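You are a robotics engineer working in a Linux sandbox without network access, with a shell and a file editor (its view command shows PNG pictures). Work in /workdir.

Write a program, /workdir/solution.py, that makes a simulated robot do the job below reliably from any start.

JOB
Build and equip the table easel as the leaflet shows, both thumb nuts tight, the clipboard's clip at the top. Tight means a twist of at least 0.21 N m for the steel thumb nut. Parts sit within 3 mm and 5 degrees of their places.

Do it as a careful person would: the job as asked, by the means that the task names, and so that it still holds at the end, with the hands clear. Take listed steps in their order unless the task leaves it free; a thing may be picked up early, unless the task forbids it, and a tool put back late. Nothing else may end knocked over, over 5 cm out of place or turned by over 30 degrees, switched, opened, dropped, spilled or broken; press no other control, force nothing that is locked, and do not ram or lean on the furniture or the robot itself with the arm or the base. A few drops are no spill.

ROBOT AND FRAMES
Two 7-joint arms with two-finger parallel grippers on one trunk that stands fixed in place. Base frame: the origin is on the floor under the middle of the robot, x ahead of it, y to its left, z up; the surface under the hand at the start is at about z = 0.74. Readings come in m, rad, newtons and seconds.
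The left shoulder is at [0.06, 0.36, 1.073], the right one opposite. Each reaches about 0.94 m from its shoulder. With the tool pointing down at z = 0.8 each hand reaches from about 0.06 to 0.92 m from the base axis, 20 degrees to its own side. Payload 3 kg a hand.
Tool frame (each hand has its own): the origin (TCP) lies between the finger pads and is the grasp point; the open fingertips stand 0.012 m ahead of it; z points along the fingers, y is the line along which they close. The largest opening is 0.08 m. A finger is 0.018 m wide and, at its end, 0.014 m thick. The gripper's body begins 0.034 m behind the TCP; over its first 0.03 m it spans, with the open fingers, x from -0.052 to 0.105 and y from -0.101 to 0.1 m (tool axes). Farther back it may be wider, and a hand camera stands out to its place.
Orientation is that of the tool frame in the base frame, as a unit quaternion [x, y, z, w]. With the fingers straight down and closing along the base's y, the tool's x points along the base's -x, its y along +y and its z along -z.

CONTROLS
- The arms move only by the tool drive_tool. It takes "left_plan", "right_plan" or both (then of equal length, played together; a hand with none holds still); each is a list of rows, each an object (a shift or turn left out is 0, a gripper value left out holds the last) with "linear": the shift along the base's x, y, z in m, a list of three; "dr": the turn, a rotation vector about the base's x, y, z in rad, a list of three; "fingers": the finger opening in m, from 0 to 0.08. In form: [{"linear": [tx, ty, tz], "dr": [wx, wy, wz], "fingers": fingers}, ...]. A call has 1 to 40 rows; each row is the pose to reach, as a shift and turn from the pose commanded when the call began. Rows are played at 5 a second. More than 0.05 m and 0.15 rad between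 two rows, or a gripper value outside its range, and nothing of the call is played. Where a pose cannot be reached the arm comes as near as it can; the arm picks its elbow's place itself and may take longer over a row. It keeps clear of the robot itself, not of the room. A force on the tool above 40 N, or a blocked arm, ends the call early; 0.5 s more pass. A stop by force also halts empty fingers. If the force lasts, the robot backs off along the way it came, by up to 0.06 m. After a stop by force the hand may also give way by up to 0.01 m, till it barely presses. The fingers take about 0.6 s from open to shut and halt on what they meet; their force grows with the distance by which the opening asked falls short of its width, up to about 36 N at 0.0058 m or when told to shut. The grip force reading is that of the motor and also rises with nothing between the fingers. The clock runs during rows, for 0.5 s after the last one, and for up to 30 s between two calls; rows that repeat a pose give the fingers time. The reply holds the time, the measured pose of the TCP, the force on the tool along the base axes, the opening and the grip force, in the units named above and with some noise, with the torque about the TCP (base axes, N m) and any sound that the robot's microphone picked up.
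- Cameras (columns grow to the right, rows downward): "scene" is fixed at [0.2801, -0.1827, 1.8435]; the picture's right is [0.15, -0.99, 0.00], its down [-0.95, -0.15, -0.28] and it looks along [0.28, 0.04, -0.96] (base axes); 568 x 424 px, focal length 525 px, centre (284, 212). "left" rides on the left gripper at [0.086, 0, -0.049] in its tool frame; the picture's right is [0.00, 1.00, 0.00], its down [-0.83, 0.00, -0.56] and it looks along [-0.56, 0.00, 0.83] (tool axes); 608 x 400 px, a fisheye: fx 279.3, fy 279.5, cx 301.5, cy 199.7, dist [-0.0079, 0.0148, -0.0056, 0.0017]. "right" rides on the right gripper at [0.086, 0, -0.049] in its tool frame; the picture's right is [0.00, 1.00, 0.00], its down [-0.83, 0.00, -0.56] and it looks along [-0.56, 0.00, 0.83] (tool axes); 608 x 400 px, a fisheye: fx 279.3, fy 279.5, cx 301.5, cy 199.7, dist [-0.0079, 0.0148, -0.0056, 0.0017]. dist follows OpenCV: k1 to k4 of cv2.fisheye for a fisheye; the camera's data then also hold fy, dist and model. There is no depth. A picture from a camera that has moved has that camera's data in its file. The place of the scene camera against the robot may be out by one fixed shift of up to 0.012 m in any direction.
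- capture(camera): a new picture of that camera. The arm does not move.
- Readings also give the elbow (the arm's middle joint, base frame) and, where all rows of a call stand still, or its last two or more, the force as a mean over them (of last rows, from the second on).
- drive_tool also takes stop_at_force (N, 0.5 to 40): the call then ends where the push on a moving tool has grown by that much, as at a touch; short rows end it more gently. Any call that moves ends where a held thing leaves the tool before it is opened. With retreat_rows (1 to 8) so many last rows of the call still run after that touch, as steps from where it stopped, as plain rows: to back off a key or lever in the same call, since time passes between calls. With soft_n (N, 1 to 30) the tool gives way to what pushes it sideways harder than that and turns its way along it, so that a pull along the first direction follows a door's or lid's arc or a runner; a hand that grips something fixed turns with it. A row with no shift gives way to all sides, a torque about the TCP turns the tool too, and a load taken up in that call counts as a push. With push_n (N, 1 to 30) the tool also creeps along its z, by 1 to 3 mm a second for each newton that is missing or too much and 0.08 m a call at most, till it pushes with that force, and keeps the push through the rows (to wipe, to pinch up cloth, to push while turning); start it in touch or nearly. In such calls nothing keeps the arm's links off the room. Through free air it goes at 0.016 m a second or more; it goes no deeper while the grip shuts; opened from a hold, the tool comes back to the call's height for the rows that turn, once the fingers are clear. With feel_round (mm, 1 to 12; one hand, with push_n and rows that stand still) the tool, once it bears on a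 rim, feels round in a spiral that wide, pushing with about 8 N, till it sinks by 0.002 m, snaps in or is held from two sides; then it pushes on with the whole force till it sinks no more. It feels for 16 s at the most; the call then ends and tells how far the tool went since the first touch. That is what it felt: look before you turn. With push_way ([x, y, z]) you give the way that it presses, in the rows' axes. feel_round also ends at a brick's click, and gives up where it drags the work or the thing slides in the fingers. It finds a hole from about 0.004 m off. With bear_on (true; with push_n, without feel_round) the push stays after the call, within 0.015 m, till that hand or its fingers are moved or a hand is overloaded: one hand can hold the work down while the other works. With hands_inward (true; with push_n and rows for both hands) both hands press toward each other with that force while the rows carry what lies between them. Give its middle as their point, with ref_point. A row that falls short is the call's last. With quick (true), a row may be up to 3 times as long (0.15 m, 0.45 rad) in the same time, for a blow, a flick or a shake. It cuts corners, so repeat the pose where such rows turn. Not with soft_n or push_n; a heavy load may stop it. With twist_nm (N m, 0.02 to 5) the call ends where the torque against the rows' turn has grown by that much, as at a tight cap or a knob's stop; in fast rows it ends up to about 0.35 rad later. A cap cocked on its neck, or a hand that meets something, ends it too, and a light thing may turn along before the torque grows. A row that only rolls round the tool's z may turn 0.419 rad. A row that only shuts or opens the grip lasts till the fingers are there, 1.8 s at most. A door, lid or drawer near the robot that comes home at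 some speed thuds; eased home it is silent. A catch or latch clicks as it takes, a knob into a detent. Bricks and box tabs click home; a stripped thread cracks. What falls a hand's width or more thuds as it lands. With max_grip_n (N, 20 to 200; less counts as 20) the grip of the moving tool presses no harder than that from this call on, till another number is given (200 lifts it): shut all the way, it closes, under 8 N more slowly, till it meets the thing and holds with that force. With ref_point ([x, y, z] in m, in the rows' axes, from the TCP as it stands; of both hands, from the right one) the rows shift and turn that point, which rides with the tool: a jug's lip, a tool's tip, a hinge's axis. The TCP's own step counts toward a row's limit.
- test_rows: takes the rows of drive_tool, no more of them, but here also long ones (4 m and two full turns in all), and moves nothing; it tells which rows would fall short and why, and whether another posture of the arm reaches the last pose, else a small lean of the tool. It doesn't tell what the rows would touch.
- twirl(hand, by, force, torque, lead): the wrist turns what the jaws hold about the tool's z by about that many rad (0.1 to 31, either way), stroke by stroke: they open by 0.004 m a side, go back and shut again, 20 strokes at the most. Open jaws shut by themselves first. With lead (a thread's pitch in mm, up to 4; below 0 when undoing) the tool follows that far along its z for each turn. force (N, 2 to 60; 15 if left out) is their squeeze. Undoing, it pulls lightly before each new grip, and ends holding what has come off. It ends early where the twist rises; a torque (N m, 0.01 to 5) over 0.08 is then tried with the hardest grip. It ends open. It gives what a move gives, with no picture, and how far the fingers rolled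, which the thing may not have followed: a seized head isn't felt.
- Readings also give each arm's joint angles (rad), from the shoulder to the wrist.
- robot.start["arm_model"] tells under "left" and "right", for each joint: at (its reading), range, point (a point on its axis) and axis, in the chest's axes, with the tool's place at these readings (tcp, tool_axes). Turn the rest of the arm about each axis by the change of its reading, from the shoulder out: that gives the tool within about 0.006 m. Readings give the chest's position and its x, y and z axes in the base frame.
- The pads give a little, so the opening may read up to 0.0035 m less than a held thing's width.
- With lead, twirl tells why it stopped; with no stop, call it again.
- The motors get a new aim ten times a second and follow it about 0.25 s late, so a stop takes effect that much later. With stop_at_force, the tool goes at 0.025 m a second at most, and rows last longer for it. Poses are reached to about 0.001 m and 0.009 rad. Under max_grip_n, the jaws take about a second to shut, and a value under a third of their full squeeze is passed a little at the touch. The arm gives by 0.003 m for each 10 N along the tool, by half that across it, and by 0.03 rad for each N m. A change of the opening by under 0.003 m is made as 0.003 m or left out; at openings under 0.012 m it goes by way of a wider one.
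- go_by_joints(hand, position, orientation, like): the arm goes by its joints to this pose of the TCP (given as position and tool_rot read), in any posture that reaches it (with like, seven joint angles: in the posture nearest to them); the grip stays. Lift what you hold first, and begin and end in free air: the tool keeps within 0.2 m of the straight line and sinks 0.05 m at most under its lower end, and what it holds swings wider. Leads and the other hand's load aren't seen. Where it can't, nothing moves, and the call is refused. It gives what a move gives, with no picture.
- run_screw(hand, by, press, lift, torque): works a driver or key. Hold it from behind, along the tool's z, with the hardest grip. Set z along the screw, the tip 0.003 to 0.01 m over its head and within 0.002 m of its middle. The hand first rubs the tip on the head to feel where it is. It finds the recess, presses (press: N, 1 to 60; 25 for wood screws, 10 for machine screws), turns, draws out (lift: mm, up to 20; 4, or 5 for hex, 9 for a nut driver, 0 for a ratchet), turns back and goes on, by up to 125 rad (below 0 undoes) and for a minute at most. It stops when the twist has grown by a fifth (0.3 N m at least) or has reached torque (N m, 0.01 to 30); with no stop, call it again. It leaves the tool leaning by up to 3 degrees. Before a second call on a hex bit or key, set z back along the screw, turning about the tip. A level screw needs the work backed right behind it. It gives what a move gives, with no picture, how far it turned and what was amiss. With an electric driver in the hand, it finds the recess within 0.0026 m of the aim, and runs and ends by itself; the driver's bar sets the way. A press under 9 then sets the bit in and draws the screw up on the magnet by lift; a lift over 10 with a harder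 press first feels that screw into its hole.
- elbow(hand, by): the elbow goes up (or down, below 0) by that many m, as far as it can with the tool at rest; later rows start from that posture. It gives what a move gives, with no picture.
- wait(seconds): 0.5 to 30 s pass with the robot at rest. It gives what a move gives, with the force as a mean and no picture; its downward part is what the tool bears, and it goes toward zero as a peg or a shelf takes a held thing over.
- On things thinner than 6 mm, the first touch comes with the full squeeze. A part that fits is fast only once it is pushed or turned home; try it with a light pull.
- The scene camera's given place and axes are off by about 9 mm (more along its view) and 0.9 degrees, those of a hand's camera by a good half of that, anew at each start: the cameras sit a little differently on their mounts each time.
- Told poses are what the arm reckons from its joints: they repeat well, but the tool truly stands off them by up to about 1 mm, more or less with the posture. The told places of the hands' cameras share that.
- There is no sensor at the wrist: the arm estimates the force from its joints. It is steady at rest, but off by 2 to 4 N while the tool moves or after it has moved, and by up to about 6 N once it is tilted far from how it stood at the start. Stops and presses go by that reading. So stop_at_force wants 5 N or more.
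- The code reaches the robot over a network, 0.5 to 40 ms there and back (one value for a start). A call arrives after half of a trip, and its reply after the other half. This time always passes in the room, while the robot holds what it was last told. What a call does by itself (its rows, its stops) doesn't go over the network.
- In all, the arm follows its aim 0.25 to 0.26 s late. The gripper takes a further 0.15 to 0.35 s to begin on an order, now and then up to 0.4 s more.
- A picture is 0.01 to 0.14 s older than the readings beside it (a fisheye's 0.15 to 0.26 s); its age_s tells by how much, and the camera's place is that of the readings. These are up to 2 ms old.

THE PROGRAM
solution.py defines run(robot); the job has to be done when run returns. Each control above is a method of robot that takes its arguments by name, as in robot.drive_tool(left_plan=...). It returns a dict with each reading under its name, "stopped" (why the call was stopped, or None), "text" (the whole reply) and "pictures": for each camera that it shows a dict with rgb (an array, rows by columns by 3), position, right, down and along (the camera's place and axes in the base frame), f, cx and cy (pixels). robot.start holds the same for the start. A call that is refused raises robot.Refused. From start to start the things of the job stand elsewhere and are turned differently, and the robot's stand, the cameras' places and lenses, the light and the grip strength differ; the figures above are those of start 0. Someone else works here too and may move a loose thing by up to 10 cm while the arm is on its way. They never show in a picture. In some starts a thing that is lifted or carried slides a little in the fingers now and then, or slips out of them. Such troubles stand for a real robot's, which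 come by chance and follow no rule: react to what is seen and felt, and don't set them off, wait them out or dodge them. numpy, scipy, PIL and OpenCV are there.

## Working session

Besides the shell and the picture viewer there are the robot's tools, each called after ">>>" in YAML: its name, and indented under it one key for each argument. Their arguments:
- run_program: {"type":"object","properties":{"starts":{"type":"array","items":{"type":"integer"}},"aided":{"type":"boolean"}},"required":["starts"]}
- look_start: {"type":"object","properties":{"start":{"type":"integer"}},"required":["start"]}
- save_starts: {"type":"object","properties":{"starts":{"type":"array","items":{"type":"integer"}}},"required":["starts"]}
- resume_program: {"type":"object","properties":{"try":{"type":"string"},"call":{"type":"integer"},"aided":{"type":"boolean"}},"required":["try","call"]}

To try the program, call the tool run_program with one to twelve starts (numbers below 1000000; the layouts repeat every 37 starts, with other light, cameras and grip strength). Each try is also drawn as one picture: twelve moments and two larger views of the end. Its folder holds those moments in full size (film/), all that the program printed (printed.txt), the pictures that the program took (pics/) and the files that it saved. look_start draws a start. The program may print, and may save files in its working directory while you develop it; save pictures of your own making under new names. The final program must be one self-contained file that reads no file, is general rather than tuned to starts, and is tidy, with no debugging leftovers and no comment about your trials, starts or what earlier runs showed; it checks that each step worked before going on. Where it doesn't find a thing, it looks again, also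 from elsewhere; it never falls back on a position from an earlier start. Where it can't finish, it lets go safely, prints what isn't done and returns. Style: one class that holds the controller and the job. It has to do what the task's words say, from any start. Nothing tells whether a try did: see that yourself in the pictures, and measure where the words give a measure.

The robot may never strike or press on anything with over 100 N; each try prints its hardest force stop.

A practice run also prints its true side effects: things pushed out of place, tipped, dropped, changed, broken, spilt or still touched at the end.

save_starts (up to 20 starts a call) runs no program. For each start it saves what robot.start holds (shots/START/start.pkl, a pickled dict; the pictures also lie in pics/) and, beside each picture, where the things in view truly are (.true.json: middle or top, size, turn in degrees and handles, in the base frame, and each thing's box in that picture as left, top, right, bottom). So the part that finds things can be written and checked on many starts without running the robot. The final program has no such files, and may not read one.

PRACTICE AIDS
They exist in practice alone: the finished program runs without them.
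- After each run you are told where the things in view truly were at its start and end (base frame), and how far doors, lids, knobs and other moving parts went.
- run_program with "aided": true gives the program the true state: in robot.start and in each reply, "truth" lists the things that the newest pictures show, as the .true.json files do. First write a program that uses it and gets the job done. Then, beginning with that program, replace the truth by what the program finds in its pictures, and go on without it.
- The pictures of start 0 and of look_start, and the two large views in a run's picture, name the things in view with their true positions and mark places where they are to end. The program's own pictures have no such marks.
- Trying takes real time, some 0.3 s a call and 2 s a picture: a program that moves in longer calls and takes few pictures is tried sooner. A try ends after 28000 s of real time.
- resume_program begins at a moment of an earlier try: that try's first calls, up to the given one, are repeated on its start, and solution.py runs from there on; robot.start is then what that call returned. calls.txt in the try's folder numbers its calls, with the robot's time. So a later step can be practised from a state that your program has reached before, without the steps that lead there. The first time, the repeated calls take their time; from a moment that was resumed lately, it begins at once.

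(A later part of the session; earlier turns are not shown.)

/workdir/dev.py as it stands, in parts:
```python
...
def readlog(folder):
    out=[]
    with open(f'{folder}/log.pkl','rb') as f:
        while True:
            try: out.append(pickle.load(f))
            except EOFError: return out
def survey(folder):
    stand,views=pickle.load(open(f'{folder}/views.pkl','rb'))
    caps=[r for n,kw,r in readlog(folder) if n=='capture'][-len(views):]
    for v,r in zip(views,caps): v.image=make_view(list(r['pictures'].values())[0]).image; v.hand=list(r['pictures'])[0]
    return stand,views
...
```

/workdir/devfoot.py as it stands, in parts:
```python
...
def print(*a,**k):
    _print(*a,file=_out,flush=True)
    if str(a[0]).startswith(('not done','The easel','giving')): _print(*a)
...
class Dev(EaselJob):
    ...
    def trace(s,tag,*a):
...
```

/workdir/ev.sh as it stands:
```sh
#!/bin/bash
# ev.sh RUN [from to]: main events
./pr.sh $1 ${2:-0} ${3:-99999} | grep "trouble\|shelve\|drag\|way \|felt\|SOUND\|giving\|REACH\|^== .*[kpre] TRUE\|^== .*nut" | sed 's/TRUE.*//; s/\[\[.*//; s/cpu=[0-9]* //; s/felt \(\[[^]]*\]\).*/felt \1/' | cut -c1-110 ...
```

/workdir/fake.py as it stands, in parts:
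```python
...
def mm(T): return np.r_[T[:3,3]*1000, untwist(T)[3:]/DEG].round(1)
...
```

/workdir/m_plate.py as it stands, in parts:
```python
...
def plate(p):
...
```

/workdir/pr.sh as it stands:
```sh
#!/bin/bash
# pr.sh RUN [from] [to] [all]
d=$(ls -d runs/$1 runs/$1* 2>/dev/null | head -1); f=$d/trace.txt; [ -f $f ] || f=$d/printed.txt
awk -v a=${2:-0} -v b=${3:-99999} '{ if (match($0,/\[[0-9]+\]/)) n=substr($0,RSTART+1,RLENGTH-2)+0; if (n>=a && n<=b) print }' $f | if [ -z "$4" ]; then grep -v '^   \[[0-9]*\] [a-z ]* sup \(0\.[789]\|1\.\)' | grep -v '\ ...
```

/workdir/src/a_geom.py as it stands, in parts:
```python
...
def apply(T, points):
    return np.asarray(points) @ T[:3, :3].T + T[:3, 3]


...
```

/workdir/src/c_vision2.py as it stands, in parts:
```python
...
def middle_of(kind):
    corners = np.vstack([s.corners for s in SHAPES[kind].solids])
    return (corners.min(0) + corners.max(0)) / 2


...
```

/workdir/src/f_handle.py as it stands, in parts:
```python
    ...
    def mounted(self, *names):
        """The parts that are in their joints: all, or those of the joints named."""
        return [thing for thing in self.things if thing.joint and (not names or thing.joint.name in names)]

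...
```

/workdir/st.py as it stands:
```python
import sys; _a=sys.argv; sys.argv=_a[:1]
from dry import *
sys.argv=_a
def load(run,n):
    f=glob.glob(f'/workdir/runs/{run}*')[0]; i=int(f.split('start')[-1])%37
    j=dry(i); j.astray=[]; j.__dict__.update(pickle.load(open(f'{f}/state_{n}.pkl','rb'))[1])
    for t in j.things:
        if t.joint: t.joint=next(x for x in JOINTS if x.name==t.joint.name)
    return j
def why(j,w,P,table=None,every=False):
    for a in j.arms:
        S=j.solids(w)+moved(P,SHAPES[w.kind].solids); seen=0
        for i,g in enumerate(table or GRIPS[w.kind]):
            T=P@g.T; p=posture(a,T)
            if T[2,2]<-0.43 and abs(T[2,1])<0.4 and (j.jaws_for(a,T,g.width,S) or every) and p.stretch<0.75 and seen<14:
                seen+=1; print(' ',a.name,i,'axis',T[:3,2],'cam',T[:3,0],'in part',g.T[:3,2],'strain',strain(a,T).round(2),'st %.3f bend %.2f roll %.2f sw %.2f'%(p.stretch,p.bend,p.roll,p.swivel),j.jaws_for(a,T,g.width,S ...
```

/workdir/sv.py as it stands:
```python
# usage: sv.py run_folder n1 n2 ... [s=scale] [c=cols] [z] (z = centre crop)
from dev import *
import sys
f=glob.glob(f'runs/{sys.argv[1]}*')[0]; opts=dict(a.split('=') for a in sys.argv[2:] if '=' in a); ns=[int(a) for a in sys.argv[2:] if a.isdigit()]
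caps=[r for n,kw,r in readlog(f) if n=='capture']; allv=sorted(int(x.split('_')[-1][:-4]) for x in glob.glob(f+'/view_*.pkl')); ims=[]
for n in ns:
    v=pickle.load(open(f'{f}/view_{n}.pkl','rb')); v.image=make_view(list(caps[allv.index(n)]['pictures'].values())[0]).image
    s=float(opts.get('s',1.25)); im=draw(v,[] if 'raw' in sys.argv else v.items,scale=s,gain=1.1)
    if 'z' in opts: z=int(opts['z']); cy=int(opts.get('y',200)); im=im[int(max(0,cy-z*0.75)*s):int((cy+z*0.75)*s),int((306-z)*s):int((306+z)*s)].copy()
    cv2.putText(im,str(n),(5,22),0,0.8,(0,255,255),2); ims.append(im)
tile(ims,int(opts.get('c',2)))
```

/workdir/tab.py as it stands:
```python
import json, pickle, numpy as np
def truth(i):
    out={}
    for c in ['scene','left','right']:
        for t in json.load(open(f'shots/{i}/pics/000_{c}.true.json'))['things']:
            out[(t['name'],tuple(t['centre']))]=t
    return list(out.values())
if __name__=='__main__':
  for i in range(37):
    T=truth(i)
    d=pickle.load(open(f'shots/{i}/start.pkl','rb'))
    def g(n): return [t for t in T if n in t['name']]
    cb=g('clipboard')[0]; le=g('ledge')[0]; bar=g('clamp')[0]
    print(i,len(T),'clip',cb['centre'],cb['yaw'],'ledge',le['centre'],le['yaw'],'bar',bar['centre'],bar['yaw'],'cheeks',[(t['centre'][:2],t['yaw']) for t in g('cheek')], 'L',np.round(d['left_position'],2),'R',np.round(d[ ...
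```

```bash
cd /workdir; for s in 50 39 44; do echo "--- $s"; ./ev.sh 031_start$s; done; echo; ./pr.sh 031_start42 | uniq | cut -c1-120 | head -40
```

```text
--- 50
 [73] felt [-1.01 -0.04 -0.33 0.26 0.06 -0.09]; [77] t=196 left cheek ; [89] felt [-1.71 -0.09 -0.79 -0.05 -0.11 -0.22]; [93] t=231 right cheek ; [107] t=263 clamp bar ; [122] t=302 left washer ; [139] t=336 right washer ; [243] t=594 left nut ; [351] t=858 right nut ; [399] t=952 ledge ; [498] t=1108 tape ; [515] t=1150 yellow cup ; [515] shelve blue cup left [-157.08 285.92 -16. 0. 0. 0. ] [ 0. 0. 37.43 -6.28 6.28 89.84]; [548] felt [-0.6 1.09 -0.91 -0.01 0.23 0.18]; [552] t=1237 blue cup ;
--- 39
 [66] felt [-1.33 0.32 -0.73 0.35 -0.3 0.02]; [70] t=176 left cheek ; [82] felt [-1.65 0.33 -1.21 0.01 -0.07 -0.41]; [86] t=212 right cheek ; [86] way 20 [-95. -20. 0. 0. 0. 47.5]; [86] shelve washer right [-97.58 33.34 0.37 0.15 -0.08 0.1 ] [ 0. 0. 13.2 0. 0. 30. ]; [100] shelve nut left [-120.39 178.61 -16. 0. 0. 0. ] [ 0. 0. 18.8 -0. -0. -150. ]; [115] shelve nut left [-132.39 226.61 -16. 0. 0. 0. ] [ 0. 0. 18.8 0. 0. -75. ]; [168] felt [ 1.69 -0.55 -0.26 -0.87 0.06 -0.52]; [172] t=369 clamp bar ; [186] t=396 left washer ; [209] t=438 right washer ;trouble: the nut slipped out of the fingers; [335] t=723 left nut ; [335] shelve nut right [-195.64 106.61 -12.81 -0.01 24. 0.05] [ 8.74 0. 14.68 0. 70. 0. ]; [472] t=1054 right nut ; [472] way 20 [0. 0. 0. 0. 0. 0.]; [527] drag ledge left [-0.05 0. 0. ] [-13. 44. 26. 11.77 -11.77 -89.44];trouble: the ledge isn't where it was; [559] t=1218 ledge ; [666] t=1392 tape ; [681] t=1430 yellow cup ; [696] t=1470 blue cup ;
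--- 44
 [80] felt [ 1.49 1.79 -1.82 -0.28 0.07 0.89]; [84] t=188 left cheek ; [97] felt [-2.17 0.08 -0.99 0.01 0.19 -0.3 ]; [101] t=225 right cheek ; [101] way 24 [-115. -5. 0. 0. 0. 50.]; [101] shelve washer left [-147.07 355.93 -16. 0. 0. 0. ] [ 0. 0. 13.2 -0. -0. -120. ]; [117] shelve washer left [-195.07 139.93 -16. 0. 0. 0. ] [ 0. 0. 13.2 0. 0. 0. ]; [131] shelve peg right [ 4.67 -236.33 -16. 0. 0. 0. ] [ 0. 0. 24.3 0. 0. 0. ]; [146] shelve nut left [-93.36 36.25 0.22 0.06 -0.05 0.03] [ 0. 0. 18.8 -0. -0. -150. ]; [161] shelve nut right [-192.39 238.61 -16. 0. 0. 0. ] [ 0. 0. 18.8 0. 0. 0. ]; [234] t=464 clamp bar ; [250] t=491 left washer ; [265] t=525 right washer ; [373] t=781 left nut ; [487] t=1058 right nut ; [487] way 24 [0. 0. 0. 0. 0. 0.]; [487] shelve tape right [-179.17 191.83 -16. 0. 0. 0. ] [ 0. 0. 15.3 0. 0. 75. ]; [540] way 2 [0. 0. 0. 0. 0. 0.]; [586] drag ledge left [-0.05 0. 0. ] [-13. 44. 26. 11.77 -11.77 -89.44];trouble: the ledge isn't where it was; [618] t=1284 ledge ; [765] t=1487 tape ; [780] t=1528 yellow cup ; [780] shelve blue cup left [-157.08 189.92 -16. 0. 0. 0. ] [ 0. 0. 36.3 0. 0. -75. ]; [812] t=1606 blue cup ;

 [30] found washer [-191.67 72.06 -16. -0.08 -0.01 -0.1 ] 0.97 140 TRUE d=[ 0.9 -0.3 -0.6] tilt 0 vs 0
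 [30] found washer [-136.8 200.65 -15.97 0. -0.11 -0.1 ] 0.97 140 TRUE d=[ 0.5 0.3 -0.6] tilt 0 vs 0
 [30] found tape [-193.79 182.49 -15.99 -0.07 0.05 -0.1 ] 0.95 195 TRUE d=[ 0.6 0.1 -0.6] tilt 0 vs 0
 [30] found nut [-169.74 -8.08 -15.6 0.18 0.06 -0.1 ] 0.89 116 TRUE d=[ 0.9 -0.5 -0.7] tilt 0 vs 0
 [35] found yellow cup [-159.76 279.87 -15.45 0.13 0.29 -0.1 ] 0.92 221 TRUE d=[ 0.5 0.5 -0.6] tilt 0 vs 0
 [39] found nut [-161.39 -59.89 -15.62 0.1 -0.05 -0.1 ] 0.87 113 TRUE d=[ 0.4 0.8 -0.7] tilt 0 vs 0
 [44] found peg [-195.28 -249.9 -15.58 -0.05 0.14 -0.1 ] 0.95 91 TRUE d=[ 0.8 -0.3 -0.7] tilt 0 vs 0
 [48] found peg [-205.66 -177.78 -15.51 0.03 0.13 -0.1 ] 0.89 87 TRUE d=[ 0.3 -0.2 -0.6] tilt 0 vs 0
 [53] found blue cup [-158.84 420.26 -17.88 -11.61 16.01 106.45] 0.91 219 TRUE d=[ 0.1 0.7 -1. ] tilt 17 vs 17
== [53] t=120 cpu=22 found
 [62] drive_tool stopped: stopped in row 34 (right hand): the held thing left the tool
trouble: the cheek slipped out of the fingers
 [63] recover
 [68] closer cheek sup 0.12 n 32 d [ 0. 0. -0. -0. 0. 0.] 
 [70] closer cheek sup 0.13 n 33 d [-0. 0. 0. 0. -0. 0.] 
 [72] closer cheek sup 0.15 n 40 d [-0. 0. 0. 0. -0. -0.] 
trouble: not found: cheek
 [127] recover
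 [132] closer cheek sup 0.13 n 33 d [ 0. -0. 0. -0. 0. -0.] 
trouble: not found: cheek
 [187] recover
 [192] closer cheek sup 0.17 n 44 d [0. 0. 0. 0. 0. 0.] 
 [194] closer cheek sup 0.14 n 35 d [ 0. -0. 0. -0. -0. -0.] 
 [198] closer cheek sup 0.12 n 32 d [ 0. -0. 0. 0. -0. 0.] 
trouble: not found: cheek
 [250] recover
 [255] closer cheek sup 0.20 n 51 d [ 0. -0. 0. -0. 0. 0.] 
 [257] closer cheek sup 0.13 n 34 d [0. 0. 0. 0. 0. 0.] 
 [261] closer cheek sup 0.14 n 37 d [ 0. -0. -0. -0. -0. -0.] 
trouble: not found: cheek
 [314] recover
 [319] closer cheek sup 0.22 n 56 d [ 0. 0. 0. 0. 0. -0.] 
 [321] closer cheek sup 0.19 n 49 d [-0. 0. 0. -0. -0. -0.] 
 [325] closer cheek sup 0.12 n 30 d [ 0. -0. 0. 0. 0. 0.] 
 [363] closer cheek sup 0.22 n 46 d [ 0. -0. 0. -0. -0. -0.] 
trouble: not found: cheek
 [379] recover
 [386] closer cheek sup 0.17 n 44 d [-0. 0. 0. 0. -0. -0.] 
 [425] closer cheek sup 0.20 n 46 d [-0. 0. 0. -0. 0. -0.] 
 [427] closer cheek sup 0.22 n 46 d [ 0. 0. 0. 0. -0. -0.] 
```

```bash
cd /workdir; ./pr.sh 031_start58 | uniq | grep -v "recover" | cut -c1-120 | sed 's/\] 0.0[0-9]* \[.*/]/' | head -90
```

```text
 [31] found washer [-185.23 90.31 -15.59 0.12 0.04 0.09] 0.98 141 TRUE d=[ 0.5 0.6 -0.2] tilt 0 vs 0
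 [31] found washer [-170.16 52.28 -15.62 -0.11 -0.01 0.09] 0.97 140 TRUE d=[ 0.5 0.6 -0.2] tilt 0 vs 0
 [31] found tape [-175.32 178.13 -15.75 -0.02 -0.03 0.09] 0.96 161 TRUE d=[-0.4 0.4 -0.4] tilt 0 vs 0
 [31] found nut [-170.16 -7.83 -15.67 -0.07 0.05 0.09] 0.89 115 TRUE d=[ 0.5 0.5 -0.8] tilt 0 vs 0
 [31] found peg [ -52.04 -264.69 -15.43 -0.07 -0.07 0.09] 0.9 88 TRUE d=[ 97.2 -81.6 -0.6] tilt 0 vs 0
 [31] found peg [-149.1 -182.79 -15.5 -0.11 0.03 0.09] 0.89 131 TRUE d=[ 0.3 0.5 -0.6] tilt 0 vs 0
 [36] found blue cup [-197.65 389.06 -15.97 -0.01 -0.05 0.09] 0.94 225 TRUE d=[ 0.5 0.4 -1.1] tilt 0 vs 0
 [36] found nut [-209.67 -139.96 -15.6 0.26 0.51 0.12] 0.92 166 TRUE d=[-0.2 0.4 -0.7] tilt 0 vs 1
 [40] found yellow cup [-176.79 287.6 -15.66 -0.21 0.07 0.09] 0.88 211 TRUE d=[-0.7 -0. -0.8] tilt 0 vs 0
== [40] t=99 cpu=33 found
 [40] way 18 [-85. -25. 0. 0. 0. 40.]
 [40] shelve washer left [-183.07 115.93 -16. 0. 0. -0. ] [ 0. 0. 13.2 -0. -0. -150. ]
 [54] shelve washer left [-97.07 44.93 0. 0. 0. -0. ] [ 0. 0. 13.2 -0. -0. -150. ]
 [68] shelve nut left [-94.39 95.61 0. 0. 0. -0. ] [ 0. 0. 18.8 -0. -0. -150. ]
 [82] shelve peg right [-199.33 -104.33 -16. 0. 0. -0. ] [ 0. 0. 25.9 -3.14 11.72 29.89]
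 [97] handle right [ -40. -164. 3.68 -7.85 7.85 89.75] 0.18
 [103] plate [-0.03 0.49 0.43 -0.06 -0.14 0.26]
 [105] plate [-10.11 -8.59 0.7 0.02 -0.09 3.21]
 [107] plate [-13.49 -12.75 0.76 -0.03 -0.14 6.18]
 [109] plate [-23.03 -10.7 0.8 0.01 -0.08 10.1 ]
 [111] plate [-38.89 -9.16 0.57 0. -0.09 17.06]
 [113] plate [-53.06 -15.19 0.19 -0.08 -0.06 24.52]
 [115] plate [-70.29 -25.74 0.28 -0.07 -0.1 32.63]
 [117] plate [-86.38 -25.14 0.49 -0.09 -0.05 40.38]
== [120] t=223 cpu=45 slid
 [135] drive_tool stopped: stopped in row 2 (right hand): it sank and bears again, or is held from two sides
 [135] felt [-1.91 0.07 -0.94 -0.12 -0.39 0.01] right tool went since the first touch: [-0.0013, -0.0007, -0.0091]
chest position: [-0.0001, -0.0001, 1.0731]
chest axes: [[1.0, 0.0, 0.0], [0.0, 1.0, 0.0], [0.0, 0.0, 1.0]]
stopped in row 2 (right hand): it sank and bears again, or is held from two sides
== [139] t=263 cpu=53 left cheek TRUE d=[ 1.5 0.5 -1.2] tilt 0 vs 0
== [157] t=304 cpu=59 right cheek TRUE d=[ 0.8 0.7 -1. ] tilt 0 vs 0
 [157] way 9 [-120. 15. 0. 0. 0. 60.]
 [157] shelve washer left [-137.14 -41.01 0.3 -0.06 -0.14 40.43] [ 0. 0. 14.8 7.85 10.23 -74.71]
 [172] shelve tape left [-143.17 227.83 -16. 0. 0. -0. ] [ 0. 0. 15.3 -0. -0. -105. ]
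 [186] handle right [ 10. -70. 56.64 0. -20. 0. ] 0.051
 [193] plate [-86.16 -24.95 0.5 -0.06 -0.07 40.37]
 [195] plate [-91.89 -9.44 0.44 -0.13 -0.12 45.66]
 [197] plate [-103.59 1.38 0.85 -0.17 -0.1 51.15]
 [199] plate [-119.74 14.98 0.59 -0.12 -0.08 60.05]
== [202] t=391 cpu=69 slid
== [217] t=426 cpu=73 clamp bar TRUE d=[-0.3 -0.9 -0.2] tilt 0 vs 0
 [219] washer sup 0.67 n 2 d [-0.14 4.63 -0.26 0.04 -0.02 -0. ] 
trouble: the hand met something at the washer
 [229] found washer [-202.58 -37.98 0.89 -0. -0.14 0.09] 1.0 71 TRUE d=[1. 0.4 0.3] tilt 0 vs 0
== [229] t=446 cpu=75 found
 [231] washer sup 0.00 n 0 d [ 0. -0. 0. -0. -0. -0.] 
trouble: the washer isn't where it was
 [238] found washer [-203.5 -37.99 0.65 -0.11 -0.05 0.09] 0.99 79 TRUE d=[0.1 0.4 0. ] tilt 0 vs 0
== [238] t=462 cpu=77 found
 [240] washer sup 0.00 n 0 d [ 0. -0. 0. -0. -0. 0.] 
trouble: the washer isn't where it was
 [260] found washer [-203.03 -37.89 0.36 0.12 0.01 0.09] 0.97 112 TRUE d=[ 0.5 0.5 -0.3] tilt 0 vs 0
== [260] t=500 cpu=86 found
 [263] washer sup 0.00 n 0 d [ 0. 0. 0. -0. -0. -0.] 
trouble: the washer isn't where it was
 [270] found washer [-202.57 -37.89 0.79 -0.02 -0.15 0.09] 0.99 68 TRUE d=[1. 0.5 0.2] tilt 0 vs 0
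== [270] t=522 cpu=88 found
 [272] washer sup 0.00 n 0 d [-0. -0. 0. -0. -0. 0.] 
trouble: the washer isn't where it was
 [304] found washer [-202.3 -38.47 0.2 0.2 -0.18 0.09] 0.98 140 TRUE d=[ 1.3 -0.1 -0.4] tilt 0 vs 0
== [304] t=602 cpu=105 found
 [307] washer sup 0.00 n 0 d [-0. -0. 0. 0. -0. 0.] 
trouble: the washer isn't where it was
 [314] found washer [-203.63 -37.85 0.67 0.04 -0.14 0.09] 1.0 96 TRUE d=[-0.1 0.5 0. ] tilt 0 vs 0
== [314] t=624 cpu=108 found
 [316] washer sup 0.00 n 0 d [-0. -0. 0. 0. -0. 0.] 
trouble: the washer isn't where it was
 [323] found washer [-203.59 -37.86 0.58 0.08 -0.17 0.09] 0.99 95 TRUE d=[-0. 0.5 -0. ] tilt 0 vs 0
== [323] t=642 cpu=110 found
 [325] washer sup 0.00 n 0 d [ 0. 0. -0. 0. 0. -0.] 
trouble: the washer isn't where it was
 [332] found washer [-203.52 -38.08 0.64 0.02 -0.17 0.09] 0.98 94 TRUE d=[0. 0.3 0. ] tilt 0 vs 0
== [332] t=660 cpu=113 found
 [334] washer sup 0.00 n 0 d [ 0. 0. 0. -0. -0. 0.] 
trouble: the washer isn't where it was
 [341] found washer [-202.82 -38.03 0.75 0.01 -0.13 0.09] 0.97 67 TRUE d=[0.7 0.3 0.1] tilt 0 vs 0
== [341] t=676 cpu=115 found
 [343] washer sup 0.00 n 0 d [ 0. 0. -0. -0. -0. -0.] 
trouble: the washer isn't where it was
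giving up: a step failed too often
not done: left washer, right washer, left nut, right nut, middle slat, top slat, ledge, left peg, right peg, clipboard, 
```

```bash
cd /workdir; ./pr.sh 031_start88 600 790| uniq | grep -v "recover\|step\|out of reach wh" | cut -c1-130 | head -50; echo; ./pr.sh 031_start88 0 600| grep "trouble\|stopped: .*[^t] force\|SOUND"; echo 44; ./pr.sh 031_start44 618 750 | uniq | grep -v "recover" | cut -c1-130 | awk '/step/{s=s" "$1$5; next} {if(s)print s; s=""; print}' | head -50; echo; grep -h "slipped" runs/0[12]*/trace.txt runs/03*/trace.txt -c | tr '\n' ' '; grep  "slipped" runs/0*/trace.txt | sed 's/runs.//; s/.trace.*: the / /; s/slipped.*//' | tr '\n' ';'
```

```text
 [601] plate [ 0.08 0.4 0.78 -0.05 -0.01 0.03] 0.0135 [ 2. 1.7 -1.2] [ 0.43 -0.56 0.76]
== [604] t=1235 cpu=137 slid
== [621] t=1269 cpu=142 middle slat TRUE d=[ 0.3 0.8 -1.7] tilt 20 vs 20
 [621] drag slat left [-0.03 -0. 0. ] [ 0. 42. 24.48 -1.88 -17.93 -11.9 ]
 [628] slat sup 0.27 n 48 d [ 0.94 1.65 -0.33 -0.18 -0.56 -1.83] 
trouble: the slat isn't where it was
 [636] found slat [ 11.67 277.1 -6.53 -0.25 0.42 1.9 ] 0.89 317 TRUE d=[-0.3 0.3 -2.1] tilt 0 vs 0
== [636] t=1299 cpu=148 found
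 [636] shelve slat left [-168. 45. -16. 0. 0. -0.] [ 0. 40. 16.15 -23.51 23.51 87.75]
== [669] t=1370 cpu=159 top slat TRUE d=[ 0. 1. -1.2] tilt 20 vs 20
 [669] drag ledge left [-0.05 -0. 0. ] [-13. 110. 26. 21.17 -21.17 -88.18]
 [679] ledge sup 0.36 n 69 d [ 1.99 -1.33 -1. -0.84 0.56 1.73] 
trouble: the ledge isn't where it was
 [686] found ledge [ 61.92 276.71 -6.85 -0.34 0.18 2.43] 0.98 286 TRUE d=[ 1. 1.2 -2.4] tilt 0 vs 0
== [686] t=1408 cpu=165 found
 [686] drag ledge left [-0.06 -0. 0. ] [-13. 110. 26. 11.77 -11.77 -89.44]
 [695] ledge sup 0.37 n 77 d [ 3.98 2.77 1.61 0.85 -4.91 1.38] 
trouble: the ledge isn't where it was
 [702] found ledge [ 1.01 276.23 -6.3 -0.24 0.4 3.38] 0.85 345 TRUE d=[ 0.1 0.4 -1.9] tilt 0 vs 0
== [702] t=1444 cpu=171 found
== [720] t=1476 cpu=176 ledge TRUE d=[ 0.5 1.1 -1.2] tilt 20 vs 20
 [730] drive_tool stopped: stopped in row 13 (right hand): the held thing left the tool
trouble: the peg slipped out of the fingers
 [738] found peg [-134.94 -181.75 -7.57 -60. 74.52 60.22] 0.87 85 TRUE d=[ 0.6 0.6 -0.1] tilt 90 vs 90
== [738] t=1517 cpu=186 found
 [747] easel sup 0.60 n 157 d [-1.03 -1.6 1.84 0.23 -0.21 -0.73] 
== [770] t=1558 cpu=192 left peg TRUE d=[ 2.3 1.4 -0.7] tilt 20 vs 20
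not done: right peg, clipboard, tape, yellow cup, blue cup

 [136] drive_tool stopped: stopped in row 1 (right hand): the force on the tool passed its limit at 40 N (the readings are from after the
trouble: the washer wasn't caught
trouble: the nut slipped out of the fingers
trouble: the washer isn't where it was
trouble: the nut isn't where it was
44
== [618] t=1284 cpu=115 ledge TRUE d=[ 0.8 -0.5 -0.9] tilt 20 vs 20
 [631]10.02 [633]0.45 [635]-0.25 [637]-0.44 [639]-0.13 [641]-0.42 [643]0.25 [645]1.47 [647]0.23 [657]9.42 [659]8.23 [661]8.26 [663]-0.7 [665]0.22 [667]3.87 [669]0.14 [671]1.69 [673]0.81 [677]-0.09 [679]8.61 [681]0.41 [683]-0.1 [685]0.24 [687]0.05 [689]3.2 [691]0.59 [693]0.82
== [696] t=1372 cpu=122 left peg TRUE d=[ 0.3 1.3 -0.1] tilt 20 vs 20
 [709]9.64 [711]0.19 [713]-0.51 [715]-0.51 [717]-0.2 [719]3.97 [721]3.24 [723]1.37 [725]0.65
== [728] t=1408 cpu=125 right peg TRUE d=[ 1.3 -0.5 -0.1] tilt 20 vs 20
== [748] t=1446 cpu=130 clipboard TRUE d=[ 0.5 -0.1 -1.3] tilt 20 vs 20

1 0 0 0 0 0 0 0 1 0 0 0 0 2 0 0 1 1 0 0 0 2 027_start38 peg ;028_start52 bar ;028_start94 bar ;028_start94 washer ;031_start39 nut ;031_start42 cheek ;031_start88 nut ;031_start88 peg ;
```

```bash
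cd /workdir; cat > t.py <<'EOF'
from dev import *
import sys
for run in sorted(glob.glob('runs/0[23]*')):
  if not os.path.exists(run+'/trace.txt') or 'slipped' not in open(run+'/trace.txt').read(): continue
  L=readlog(run); n=0; last=L[0][2]; since=0
  for name,kw,r in L[1:]:
    n+=1
    if name=='drive_tool':
        h='left' if 'left_plan' in kw else 'right'
        if kw[h+'_plan'][0].get('fingers')==0: tg=r['time_s']; pg=np.array(r[h+'_position'])
        if 'left the tool' in str(r['stopped']):
            print(run[5:],n,r['stopped'][:22],len(kw[h+'_plan']),'dt %.1f'%(r['time_s']-tg),'from grip',((np.array(r[h+'_position'])-pg)*1000).round(),'z',r[h+'_position'][2],'w',last[h+'_gripper_width'],r[h+'_gripper_width'],r.get('heard'))
    if name!='capture': last=r
EOF
python t.py; python - <<'EOF'
import cv2,glob
fs=sorted(glob.glob('/workdir/runs/031_start42/pics/*.png')); print(len(fs),fs[14:24])
EOF
python sv.py 031_start42 65 66 68 70 raw s=1 c=2 2>&1 | tail -1; ls runs/031_start42/view_6* runs/031_start42/view_7?.pkl
```

```text
027_start38 688 stopped in row 9 (righ 30 dt 9.8 from grip [25. -4. 61.] z 0.8354 w 0.0132 0.0 None
028_start52 428 stopped in row 4 (righ 31 dt 6.6 from grip [ 24. -46.  24.] z 0.7942 w 0.0234 0.008 None
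028_start94 142 stopped in row 6 (righ 7 dt 1.4 from grip [ 1.  0. 18.] z 0.786 w 0.0236 0.0 None
028_start94 199 stopped in row 23 (lef 27 dt 8.4 from grip [-148.  -88.   21.] z 0.7828 w 0.0205 0.0 None
031_start39 217 stopped in row 6 (righ 18 dt 4.9 from grip [ 25. -36.  67.] z 0.834 w 0.0254 0.0158 None
031_start42 62 stopped in row 34 (rig 40 dt 13.7 from grip [ 38. 169.  42.] z 0.8589 w 0.0115 0.0 None
031_start88 181 stopped in row 7 (righ 19 dt 5.0 from grip [44. 26. 33.] z 0.8 w 0.0264 0.0 None
031_start88 730 stopped in row 13 (rig 40 dt 9.1 from grip [52. 95. 51.] z 0.8245 w 0.0129 0.0 None
277 ['/workdir/runs/031_start42/pics/035_right.png', '/workdir/runs/031_start42/pics/037_right.png', '/workdir/runs/031_start42/pics/041_left.png', '/workdir/runs/031_start42/pics/044_left.png', '/workdir/runs/031_start42/pics/046_left.png', '/workdir/runs/031_start42/pics/049_left.png', '/workdir/runs/031_start42/pics/053_right.png', '/workdir/runs/031_start42/pics/056_right.png', '/workdir/runs/031_start42/pics/058_right.png', '/workdir/runs/031_start42/pics/061_right.png']
FileNotFoundError: [Errno 2] No such file or directory: 'runs/031_start42/view_65.pkl'
runs/031_start42/view_601.pkl
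runs/031_start42/view_603.pkl
runs/031_start42/view_606.pkl
runs/031_start42/view_608.pkl
runs/031_start42/view_61.pkl
runs/031_start42/view_610.pkl
runs/031_start42/view_612.pkl
runs/031_start42/view_614.pkl
runs/031_start42/view_616.pkl
runs/031_start42/view_618.pkl
runs/031_start42/view_620.pkl
runs/031_start42/view_623.pkl
runs/031_start42/view_625.pkl
runs/031_start42/view_628.pkl
runs/031_start42/view_630.pkl
runs/031_start42/view_66.pkl
runs/031_start42/view_68.pkl
runs/031_start42/view_70.pkl
runs/031_start42/view_72.pkl
runs/031_start42/view_74.pkl
runs/031_start42/view_76.pkl
runs/031_start42/view_78.pkl
```

```bash
cd /workdir; python sv.py 031_start42 61 66 68 76 raw s=1 c=2; cat src/c_vision2.py
```

```text
# ---------------------------------------------------------------- loose parts

# Colours as log(red / green) and log(blue / green) against the mat's, and how far they may stray.
TINTS = {"washer": (-0.11, 0.19, 0.1), "nut": (-0.11, 0.19, 0.14), "peg": (0.68, 0.02, 0.36), "tape": (-0.39, -0.02, 0.15),
         "yellow cup": (0.11, -0.9, 0.42), "blue cup": (-0.5, 0.66, 0.3)}
ROUND, CUPS = set(TINTS), ("yellow cup", "blue cup")


def middle_of(kind):
    corners = np.vstack([s.corners for s in SHAPES[kind].solids])
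    return (corners.min(0) + corners.max(0)) / 2


def floor_under(point, solids, above=0.2):
    """The height of the first solid below a point that is raised by so much."""
    return point[2] + above - first_hit(point + above * UP, -UP[None], solids)[0][0]


def strange_patches(view, solids, kinds):
    """Patches that have the colour of one of the kinds and not that of the solid which should be seen there.

    The first solid is the mat.  The lower a patch's odds, the likelier it is a part: one of the right size, near, on a broad floor.
    """
    height, width = view.image.shape[:2]
    pixels = grid(np.arange(0, height, 2), np.arange(0, width, 2))[:, ::-1]
    ways = rays(view, pixels)
    depth, index = first_hit(view.T[:3, 3], ways, solids)
    valid = in_frame(view, pixels) & (depth < 0.45) & np.isinf(first_hit(view.T[:3, 3], ways, view.blinds, 2 * MM)[0])
    red, green, blue = np.log(view.image[::2, ::2] + 8).transpose(2, 0, 1)
    glare = green - cv2.medianBlur((green * 40).astype(np.uint8), 31) / 40
    colours = np.stack([red - green, blue - green, 0.2 * glare], -1).reshape(-1, 3)
    mat = valid & (index == 0)
    colours[:, :2] -= np.median(colours[mat, :2], 0) if mat.sum() > 500 else (0.19, -0.34)
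    strange = np.zeros(len(pixels), np.float32)
    for i in np.unique(index[valid]):
        here = valid & (index == i)
        strange[here] = norm(colours[here] - np.median(colours[here], 0), axis=1)
    strange = cv2.morphologyEx(strange.reshape(green.shape), cv2.MORPH_OPEN, np.ones((3, 3))).ravel() > 0.06
    broad = np.array([s.radius > 0.19 and np.ptp(s.corners[:, 2]) < 0.05 for s in solids])
    patches = []
    for kind in kinds:
        mask = strange & (norm(colours[:, :2] - TINTS[kind][:2], axis=1) < TINTS[kind][2])
        mask = cv2.morphologyEx(mask.reshape(green.shape).astype(np.uint8), cv2.MORPH_CLOSE, np.ones((3, 3)))
        count, labels = cv2.connectedComponents(mask)
        usual = (SHAPES[kind].solids[0].radius * 1.4) ** 2
        for label in range(1, count):
            here = (labels.ravel() == label) & valid
            area = np.sum((2 * depth[here] / view.f[0]) ** 2)
            if 0.2 < area / usual < 6:
                way = unit(ways[here].mean(0))
                level = np.median(view.T[2, 3] + depth[here] * ways[here, 2]) + min(middle_of(kind)[2], 20 * MM)
                spot = view.T[:3, 3] + way * (level - view.T[2, 3]) / min(way[2], -0.1)
                odds = abs(np.log(area / usual)) + 3 * np.median(depth[here]) + 1 - np.mean(broad[index[here]])
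                patches.append(Record(kind=kind, spot=spot, odds=odds))
    return patches


def resting(kind, rotation, spot, floor):
    """The pose of a part that is turned so, has its middle over the spot and touches the floor."""
    T = pose(spot) @ rotation @ pose(-middle_of(kind))
    return shift(z=floor - min(apply(T, s.corners)[:, 2].min() for s in SHAPES[kind].solids)) @ T


def showing(views, spot, solids):
    """The three nearest of the views that show a spot."""
    around = [s for s in solids if clearance(spot[None], [s]) > 3 * MM]
    able = [view for view in views if in_frame(view, project(view, spot), 12) and norm(view.T[:3, 3] - spot) < 0.42
            and not hidden(view.T[:3, 3], spot[None], view.blinds + around, 0)[0]]
    return sorted(able, key=lambda view: norm(view.T[:3, 3] - spot))[:3]


def identify(kind, spot, views, solids, may_tilt=True, span=12 * MM):
    """The pose of a round part near a spot: upright, unless it fits clearly better at a tilt."""
    model, near = SHAPES[kind], [s for s in solids if clearance(spot[None], [s], 0.1) < 0.1]
    floors = {round(floor_under(spot + offset, near, 0.02), 3) for offset in grid(*[steps(span, span)] * 2, [0])}
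    floors = [z for z in floors if abs(z - spot[2]) < 0.05]
    if not floors or not views:
        return Record(T=pose(spot), support=0.0, count=0)
    shifts = grid(*[steps(span, span / 8)] * 2, [0])
    stands = floors + [z - 9 * MM for z in floors if kind == "peg"]
    poses = search(views, model, [resting(kind, np.eye(4), spot, z) for z in stands], shifts, near)
    upright = best_fit(views, model, poses, (3, 3, 0.7, 0.5, 0.5, 0), near)
    if upright.support > 0.92 or not may_tilt:
        return upright
    tilts = [turn(z=a) @ turn(y=tilt) for tilt in np.array([15, 35, 55, 72, 90, 125] if kind not in CUPS else [12, 24]) * DEG
             for a in np.linspace(0, 2 * np.pi, int(6 + 24 * np.sin(tilt)), endpoint=False)] + [turn(y=np.pi)] * (kind == "nut")
    shifts = grid(*[steps(span, span / 6)] * 2, steps(3 * MM, 3 * MM))
    poses = search(views, model, [resting(kind, R, spot, min(floors)) for R in tilts], shifts, near, keep=12, plain=0.12)
    tilted = best_fit(views, model, poses + [upright.T], (4, 4, 4, 12, 12, 0), near, (3, 2, 2, 1.5))
    if kind in ("washer", "tape") and tilted.T[2, 2] < 0:
        tilted.T = tilted.T @ overturned(kind)
    return tilted if tilted.support > upright.support + 0.05 else upright


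def trace_long_part(thing, views, solids):
    """Fits for a long part that has been shifted or has fallen from where it was last."""
    model, middle = SHAPES[thing.kind], apply(thing.T, middle_of(thing.kind))
    floors = {round(floor_under(point, solids, 0.0), 3) for point in apply(thing.T, model.edges[::12, :3]) + 5 * MM * UP}
    starts = [thing.T] + [resting(thing.kind, turn(z=yaw_of(thing.T)), middle, z) for z in floors if np.isfinite(z)]
    poses = [about(middle, turn(z=a)) @ T for T in starts for a in steps(36, 3) * DEG]
    poses = search(views, model, poses, grid(*[steps(0.11, 0.004)] * 2, [0]), solids, width=2.5, keep=10)
    return [fit(views, model, T, (6, 6, 6, 8, 8, 4), solids, (8, 6, 4, 3, 2, 1.5)) for T in poses]


def room_around(frame, solids):
    """A function that tells how far points in a frame lie from the solids, as seen from above."""
    free = np.ones((1400, 1400), np.uint8)
    for s in solids:
        corners = apply(inv(frame), s.corners)[:, 1::-1] / MM + 700
        cv2.fillConvexPoly(free, cv2.convexHull(corners.round().astype(np.int32)), 0)
    gaps = cv2.distanceTransform(free, cv2.DIST_L2, 5) * MM
    return lambda points: sample(gaps, points[..., 1::-1] / MM + 700)
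```

View /workdir/v/m1.png

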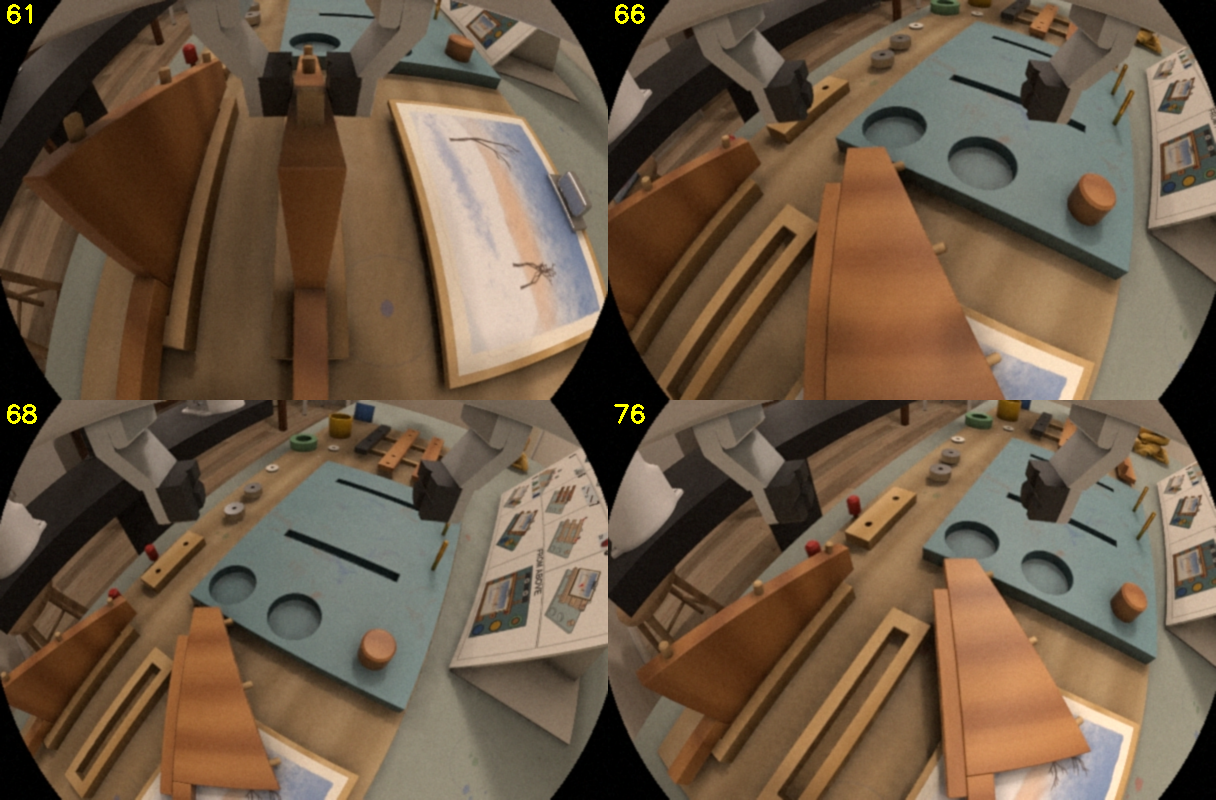

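```bash
cd /workdir; cat > rp.py <<'EOF'
# replay a recorded run offline with the present sources
from st import *
from dev import readlog
class Stop(BaseException): pass
class Tape:
    Refused=KeyError
    def __init__(s,run,n,upto):
        f=glob.glob(f'/workdir/runs/{run}*')[0]; s.L=readlog(f); s.start=s.L[0][2]; s.n=n; s.upto=upto; s.truth=None; s.last=s.start; s.off=0
    def __getattr__(s,name):
        def call(**kw):
            s.n+=1
            if s.n>s.upto: raise Stop
            nm,k,r=s.L[s.n-s.off]
            if nm!=name: print('diverged at',s.n,nm,name); raise Stop
            if r.get('pictures'): s.truth=r.get('truth')
            else: s.last=r
            return r
        return call
def replay(cls,run,n,upto):
    j=load(run,n); j.__class__=cls; j.robot=Tape(run,n,upto)
    try: j.run()
    except Stop: pass
    return j
def true_of(j,t):
    c=apply(t.T,middle_of(t.kind)); xs=[x for x in j.robot.truth or [] if t.kind.split()[0] in x['name']]
    return np.array(min(xs,key=lambda x:norm(x['centre']-c))['centre']) if xs else c*np.nan
EOF
cat > t.py <<'EOF'
from rp import *
class J(EaselJob):
    def trace(s,tag,*a):
        if tag in('cheek','load'):
            view,model,found,prior,others=a
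            t=next((x.load for x in s.arms if x.load),None)
            T=found.T if tag=='cheek' else found.T@inv(prior)@t.T
            th=Record(kind='cheek',T=T); e=T[:3,:3].T@(apply(T,middle_of('cheek'))-true_of(s,th))*1000
            print(s.robot.n,tag,'sup %.2f'%found.support,'d',mm(inv(prior)@found.T)[[0,1,2,4]],'doubt',(found.doubt[:3]*1000).round(2),'est-true',e.round(1))
        if tag=='easel' and 0: print('   easel',mm(inv(s.stand)@a[2].T))
        if tag in('felt','after'): print('  ',tag,(a[0][:3]*1000).round(1))
for run in ('031_start50','031_start39','031_start44'):
    ns=sorted(int(x.split('_')[-1][:-4]) for x in glob.glob(f'runs/{run}/state_*'))
    print(run); replay(J,run,ns[0],ns[1]); 
EOF
python t.py; python -c "
from fake import *
print(middle_of('cheek'))"
```

```text
031_start50
60 cheek sup 0.90 d [ 0.4 -0.3 -0.7  0. ] doubt [0.31 0.09 0.23] est-true [-0.9  0.4 -2.2]
65 load sup 0.79 d [-0.   0.1 -1.3 -0.4] doubt [0.14 0.08 0.11] est-true [-0.8 -0.5 -0. ]
68 load sup 0.94 d [ 0.  -0.1  0.3  0.6] doubt [0.14 0.08 0.1 ] est-true [-1.1 -0.6 -0.9]
70 load sup 0.93 d [ 0.  -0.  -0.1  0. ] doubt [0.14 0.08 0.1 ] est-true [-1.2 -0.2 -1.2]
   after [0.1 0.2 9.2]
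   after [0.  0.3 8.8]
   felt [-1.  -0.  -0.3]
74 load sup 0.89 d [ 0.1 -0.  -0.1  0.1] doubt [0.14 0.08 0.11] est-true [-1.  -0.3 -1.1]
77 cheek sup 0.93 d [ 0.2 -0.  -0.2 -0.3] doubt [0.28 0.09 0.21] est-true [ 0.  -0.1 -1.2]
031_start39
53 cheek sup 0.96 d [0.8 0.5 0.5 0.1] doubt [0.11 0.11 0.15] est-true [-0.2  0.5 -0.9]
58 load sup 0.84 d [-0.3  0.   0.1 -0.3] doubt [0.11 0.05 0.11] est-true [-0.2 -0.2 -0.3]
61 load sup 0.96 d [-0.1  0.   0.7  0.4] doubt [0.11 0.05 0.16] est-true [-0.4 -0.4 -1.2]
63 load sup 0.97 d [-0.1  0.   0.1  0. ] doubt [0.11 0.05 0.15] est-true [-0.2  0.2 -1.4]
   after [0.1 0.2 8.7]
   after [-0.5  0.3  7.8]
   felt [-1.3  0.3 -0.7]
67 load sup 0.96 d [-0.1  0.   0.1 -0.1] doubt [0.11 0.04 0.15] est-true [-0.7  0.2 -1.7]
70 cheek sup 0.92 d [-1.1  0.2 -0.2 -0.1] doubt [0.11 0.1  0.17] est-true [-0.7 -0.8 -1.5]
031_start44
67 cheek sup 0.92 d [ 1.1 -0.3 -0.1 -0. ] doubt [0.1  0.09 0.14] est-true [-0.5  0.3 -1.3]
72 load sup 0.92 d [-0.1  0.1  0.   0. ] doubt [0.11 0.05 0.11] est-true [-0.7  0.1 -1.1]
75 load sup 0.96 d [-0.1 -0.   0.2  0.1] doubt [0.11 0.06 0.18] est-true [-0.2  0.2 -1.2]
77 load sup 0.96 d [-0.   0.   0.1  0.1] doubt [0.12 0.06 0.18] est-true [-0.2 -0.1 -1.4]
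   after [0.2 0.1 8.6]
   after [-0.6  0.2  7.3]
   felt [ 1.5  1.8 -1.8]
81 load sup 0.81 d [0.1 0.1 0.2 0.3] doubt [0.12 0.06 0.25] est-true [-0.6  0.  -3.2]
84 cheek sup 0.87 d [ 0.1 -0.   0.  -0.3] doubt [0.18 0.09 0.22] est-true [-0.2  0.1 -1. ]
[0.01 0.   0.04]
```

```bash
cd /workdir; cat > t.py <<'EOF'
from rp import *
class J(EaselJob):
    def trace(s,tag,*a):
        t=next((x.load for x in s.arms if x.load),None)
        if tag=='error' and t.kind=='cheek': s.h=true_of(s,t); s.e=a[0]; s.log=[]; s.hd=apply(t.in_hand,(0,0,0))[0]>0, t.in_hand[0,0]>0, round(np.degrees(np.arcsin(t.in_hand[0,2])))
        if tag in('felt','after'): s.log.append(f'{tag[0]}{(a[0][[0,1,2]]*1000).round(1)}')
        if tag=='sits': s.sits=a[0]
        if tag=='DONE' and 'cheek' in a[0] and s.mounted(a[0]):
            t=s.mounted(a[0])[0]; print(a[0][0],s.hd[1:],'hover-true_final',(s.plate[:3,:3].T@(s.h-true_of(s,t))*1000).round(1)[:2],'hover est',(s.e[:2]*1000).round(1),'tilt',np.degrees(s.e[4]).round(1),*s.log,'sits',(s.sits[:3]*1000).round(1))
for run in ('031_start50','031_start39','031_start44','031_start58','031_start88'):
    ns=sorted(int(x.split('_')[-1][:-4]) for x in glob.glob(f'runs/{run}/state_*'))
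    tr=open(f'runs/{run}/trace.txt').read().split('\n'); st=[l for l in tr if l.startswith('==')]
    i=[k for k,l in enumerate(st) if 'left cheek' in l][0]; n0=int(st[i-1].split('[')[1].split(']')[0]); n1=int([l for l in st if 'right cheek' in l][0].split('[')[1].split(']')[0])
    print(run); replay(J,run,n0,n1); 
EOF
python t.py
```

```text
031_start50
l (np.True_, 0) hover-true_final [1. 0.] hover est [0.2 0.1] tilt -0.3 a[0.1 0.2 9.2] a[0.  0.3 8.8] f[-1.  -0.  -0.3] sits [ 0.2 -0.  -0.2]
r (np.True_, 0) hover-true_final [ 1. -0.] hover est [-0.3  0.2] tilt 0.0 a[0.  0.1 9.7] a[-0.4  0.1  9.1] f[-1.7 -0.1 -0.8] sits [ 0.2  0.2 -0.3]
031_start39
l (np.True_, 18) hover-true_final [ 1. -1.] hover est [-0.1  0.1] tilt 0.0 a[0.1 0.2 8.7] a[-0.5  0.3  7.8] f[-1.3  0.3 -0.7] sits [-1.1  0.2 -0.2]
r (np.True_, 7) hover-true_final [3. 0.] hover est [ 0.2 -0.1] tilt 0.4 a[-0.2  0.3  9.3] a[-0.4  0.1  8.3] f[-1.7  0.3 -1.2] sits [-0.   0.1 -0.1]
031_start44
l (np.True_, 18) hover-true_final [-2. -1.] hover est [-0.  -0.3] tilt 0.1 a[0.2 0.1 8.6] a[-0.6  0.2  7.3] f[ 1.5  1.8 -1.8] sits [ 0.1 -0.   0. ]
r (np.True_, 6) hover-true_final [2. 0.] hover est [0.3 0.1] tilt -0.0 a[ 0.5 -0.2  9. ] a[ 0.2 -0.3  8.9] f[-2.2  0.1 -1. ] sits [-0.7  0.1 -0.4]
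031_start58
l (np.True_, 6) hover-true_final [ 2.2 -0.5] hover est [-0.1 -0.4] tilt -0.1 a[-0.4 -0.2  8.6] a[-0.7 -0.4  8.3] f[-1.9  0.1 -0.9] sits [-0.6  0.1  0.2]
r (np.False_, -8) hover-true_final [ 0. -0.] hover est [-0.4 -0.3] tilt 0.1 a[ 0.1 -0.2 -0.1] sits [-0.5 -0.1 -0.2]
031_start88
l (np.True_, 24) hover-true_final [ 0. -1.] hover est [-0.6  0.1] tilt 0.1 a[-0.4  0.3 -0.3] sits [-0.3  0.3  0.1]
r (np.True_, 12) hover-true_final [2.1 0. ] hover est [0.5 0.1] tilt 0.1 a[ 0.2 -0.3  8.7] a[-0.  -0.1  8.1] f[-0.8 -0.3 -0.7] sits [-0.7  0.2 -0.1]
```

```bash
cd /workdir; cp -r src src_bak8; sed -n '/^def hull/,/^def shape/p' src/a_geom.py | head -90; sed -n '/^def visible_edges/,/^def edge_normals/p' src/c_vision.py
```

```text
def hull(corners):
    """A convex solid: its corners, and its faces as rows (outward normal, offset)."""
    corners = np.asarray(corners, float)
    faces = np.unique(ConvexHull(corners).equations.round(7), axis=0)
    middle = (corners.min(0) + corners.max(0)) / 2
    return Record(corners=corners, faces=faces, middle=middle, radius=norm(corners - middle, axis=1).max())


def box(xs, ys, zs):
    """A box from its limits in millimetres."""
    return hull([(x * MM, y * MM, z * MM) for x in xs for y in ys for z in zs])


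def ring_points(radius, z, count, centre=(0, 0)):
    a = (np.arange(count) + 0.5) * 2 * np.pi / count
    return np.c_[centre[0] + radius * np.cos(a), centre[1] + radius * np.sin(a), np.full(count, z)] * MM


def cylinder(radius, zs, centre=(0, 0)):
    return hull(np.vstack([ring_points(radius, z, 16, centre) for z in zs]))


def moved(T, solids):
    out = []
    for s in solids:
        normals = s.faces[:, :3] @ T[:3, :3].T
        faces = np.c_[normals, s.faces[:, 3] - normals @ T[:3, 3]]
        out.append(Record(corners=apply(T, s.corners), faces=faces, middle=apply(T, s.middle), radius=s.radius))
    return out


def line(a, b, pitch=4.0, dark=(0, 0, 0)):
    """Samples of a straight edge given in millimetres: rows (point, tangent, way to its darker side, label)."""
    a, b = np.array(a, float), np.array(b, float)
    count = max(2, int(round(norm(b - a) / pitch)))
    margin = min(0.25, 1.5 / norm(b - a))
    points = a + np.linspace(margin, 1 - margin, count)[:, None] * (b - a)
    return np.c_[points * MM, np.tile([*unit(b - a), *dark, next(LABELS)], (count, 1))]


def outline(corners, pitch=4.0, dark=0):
    """Samples of a closed polygon; dark is 1 where it is darker inside, -1 where outside."""
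    corners = np.array(corners, float)
    rows = []
    for a, b in zip(corners, np.roll(corners, -1, 0)):
        rows.append(line(a, b, pitch, unit(corners.mean(0) - (a + b) / 2) * dark))
    return np.vstack(rows)


def rectangle(xs, ys, z, pitch=4.0, dark=0):
    return outline([(xs[0], ys[0], z), (xs[1], ys[0], z), (xs[1], ys[1], z), (xs[0], ys[1], z)], pitch, dark)


def box_edges(xs, ys, zs, pitch=4.0):
    uprights = [line((x, y, zs[0]), (x, y, zs[1]), pitch) for x in xs for y in ys]
    return np.vstack([rectangle(xs, ys, z, pitch) for z in zs] + uprights)


def circle(radius, z, count, centre=(0, 0), dark=0):
    outward = ring_points(1 / MM, 0, count)
    return np.c_[ring_points(radius, z, count, centre), np.cross(UP, outward), -dark * outward, np.full(count, next(LABELS))]


def moved_edges(T, edges):
    return np.c_[apply(T, edges[:, :3]), edges[:, 3:6] @ T[:3, :3].T, edges[:, 6:9] @ T[:3, :3].T, edges[:, 9]]


def skin_of(solids, pitch=8 * MM):
    """Points spread over the solids' surfaces."""
    points = []
    for s in solids:
        pairs = {pair for face in ConvexHull(s.corners).simplices for pair in itertools.combinations(sorted(face), 2)}
        for a, b in (s.corners[list(pair)] for pair in pairs):
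            points += list(np.linspace(a, b, int(norm(b - a) / pitch) + 2))
    return np.unique(np.round(points, 4), axis=0)


def shape(solids, edges, rods=()):
def visible_edges(view, model, T, others=(), margin=4):
    """The model's edge samples that the view shows, in the view's frame of reference."""
    eye = view.T[:3, 3]
    local_eye = apply(inv(T), eye)
    edges = np.vstack([model.edges] + [flanks(rod, local_eye) for rod in model.rods])
    edges = edges[in_frame(view, project(view, apply(T, edges[:, :3])), margin)]
    edges = moved_edges(T, edges[~hidden(local_eye, edges[:, :3], model.solids, -0.15 * MM)])
    edges = edges[~hidden(eye, edges[:, :3], view.blinds, 1.0 * MM)]
    return edges[~hidden(eye, edges[:, :3], others, 0.8 * MM)]


def edge_normals(view, edges):
```

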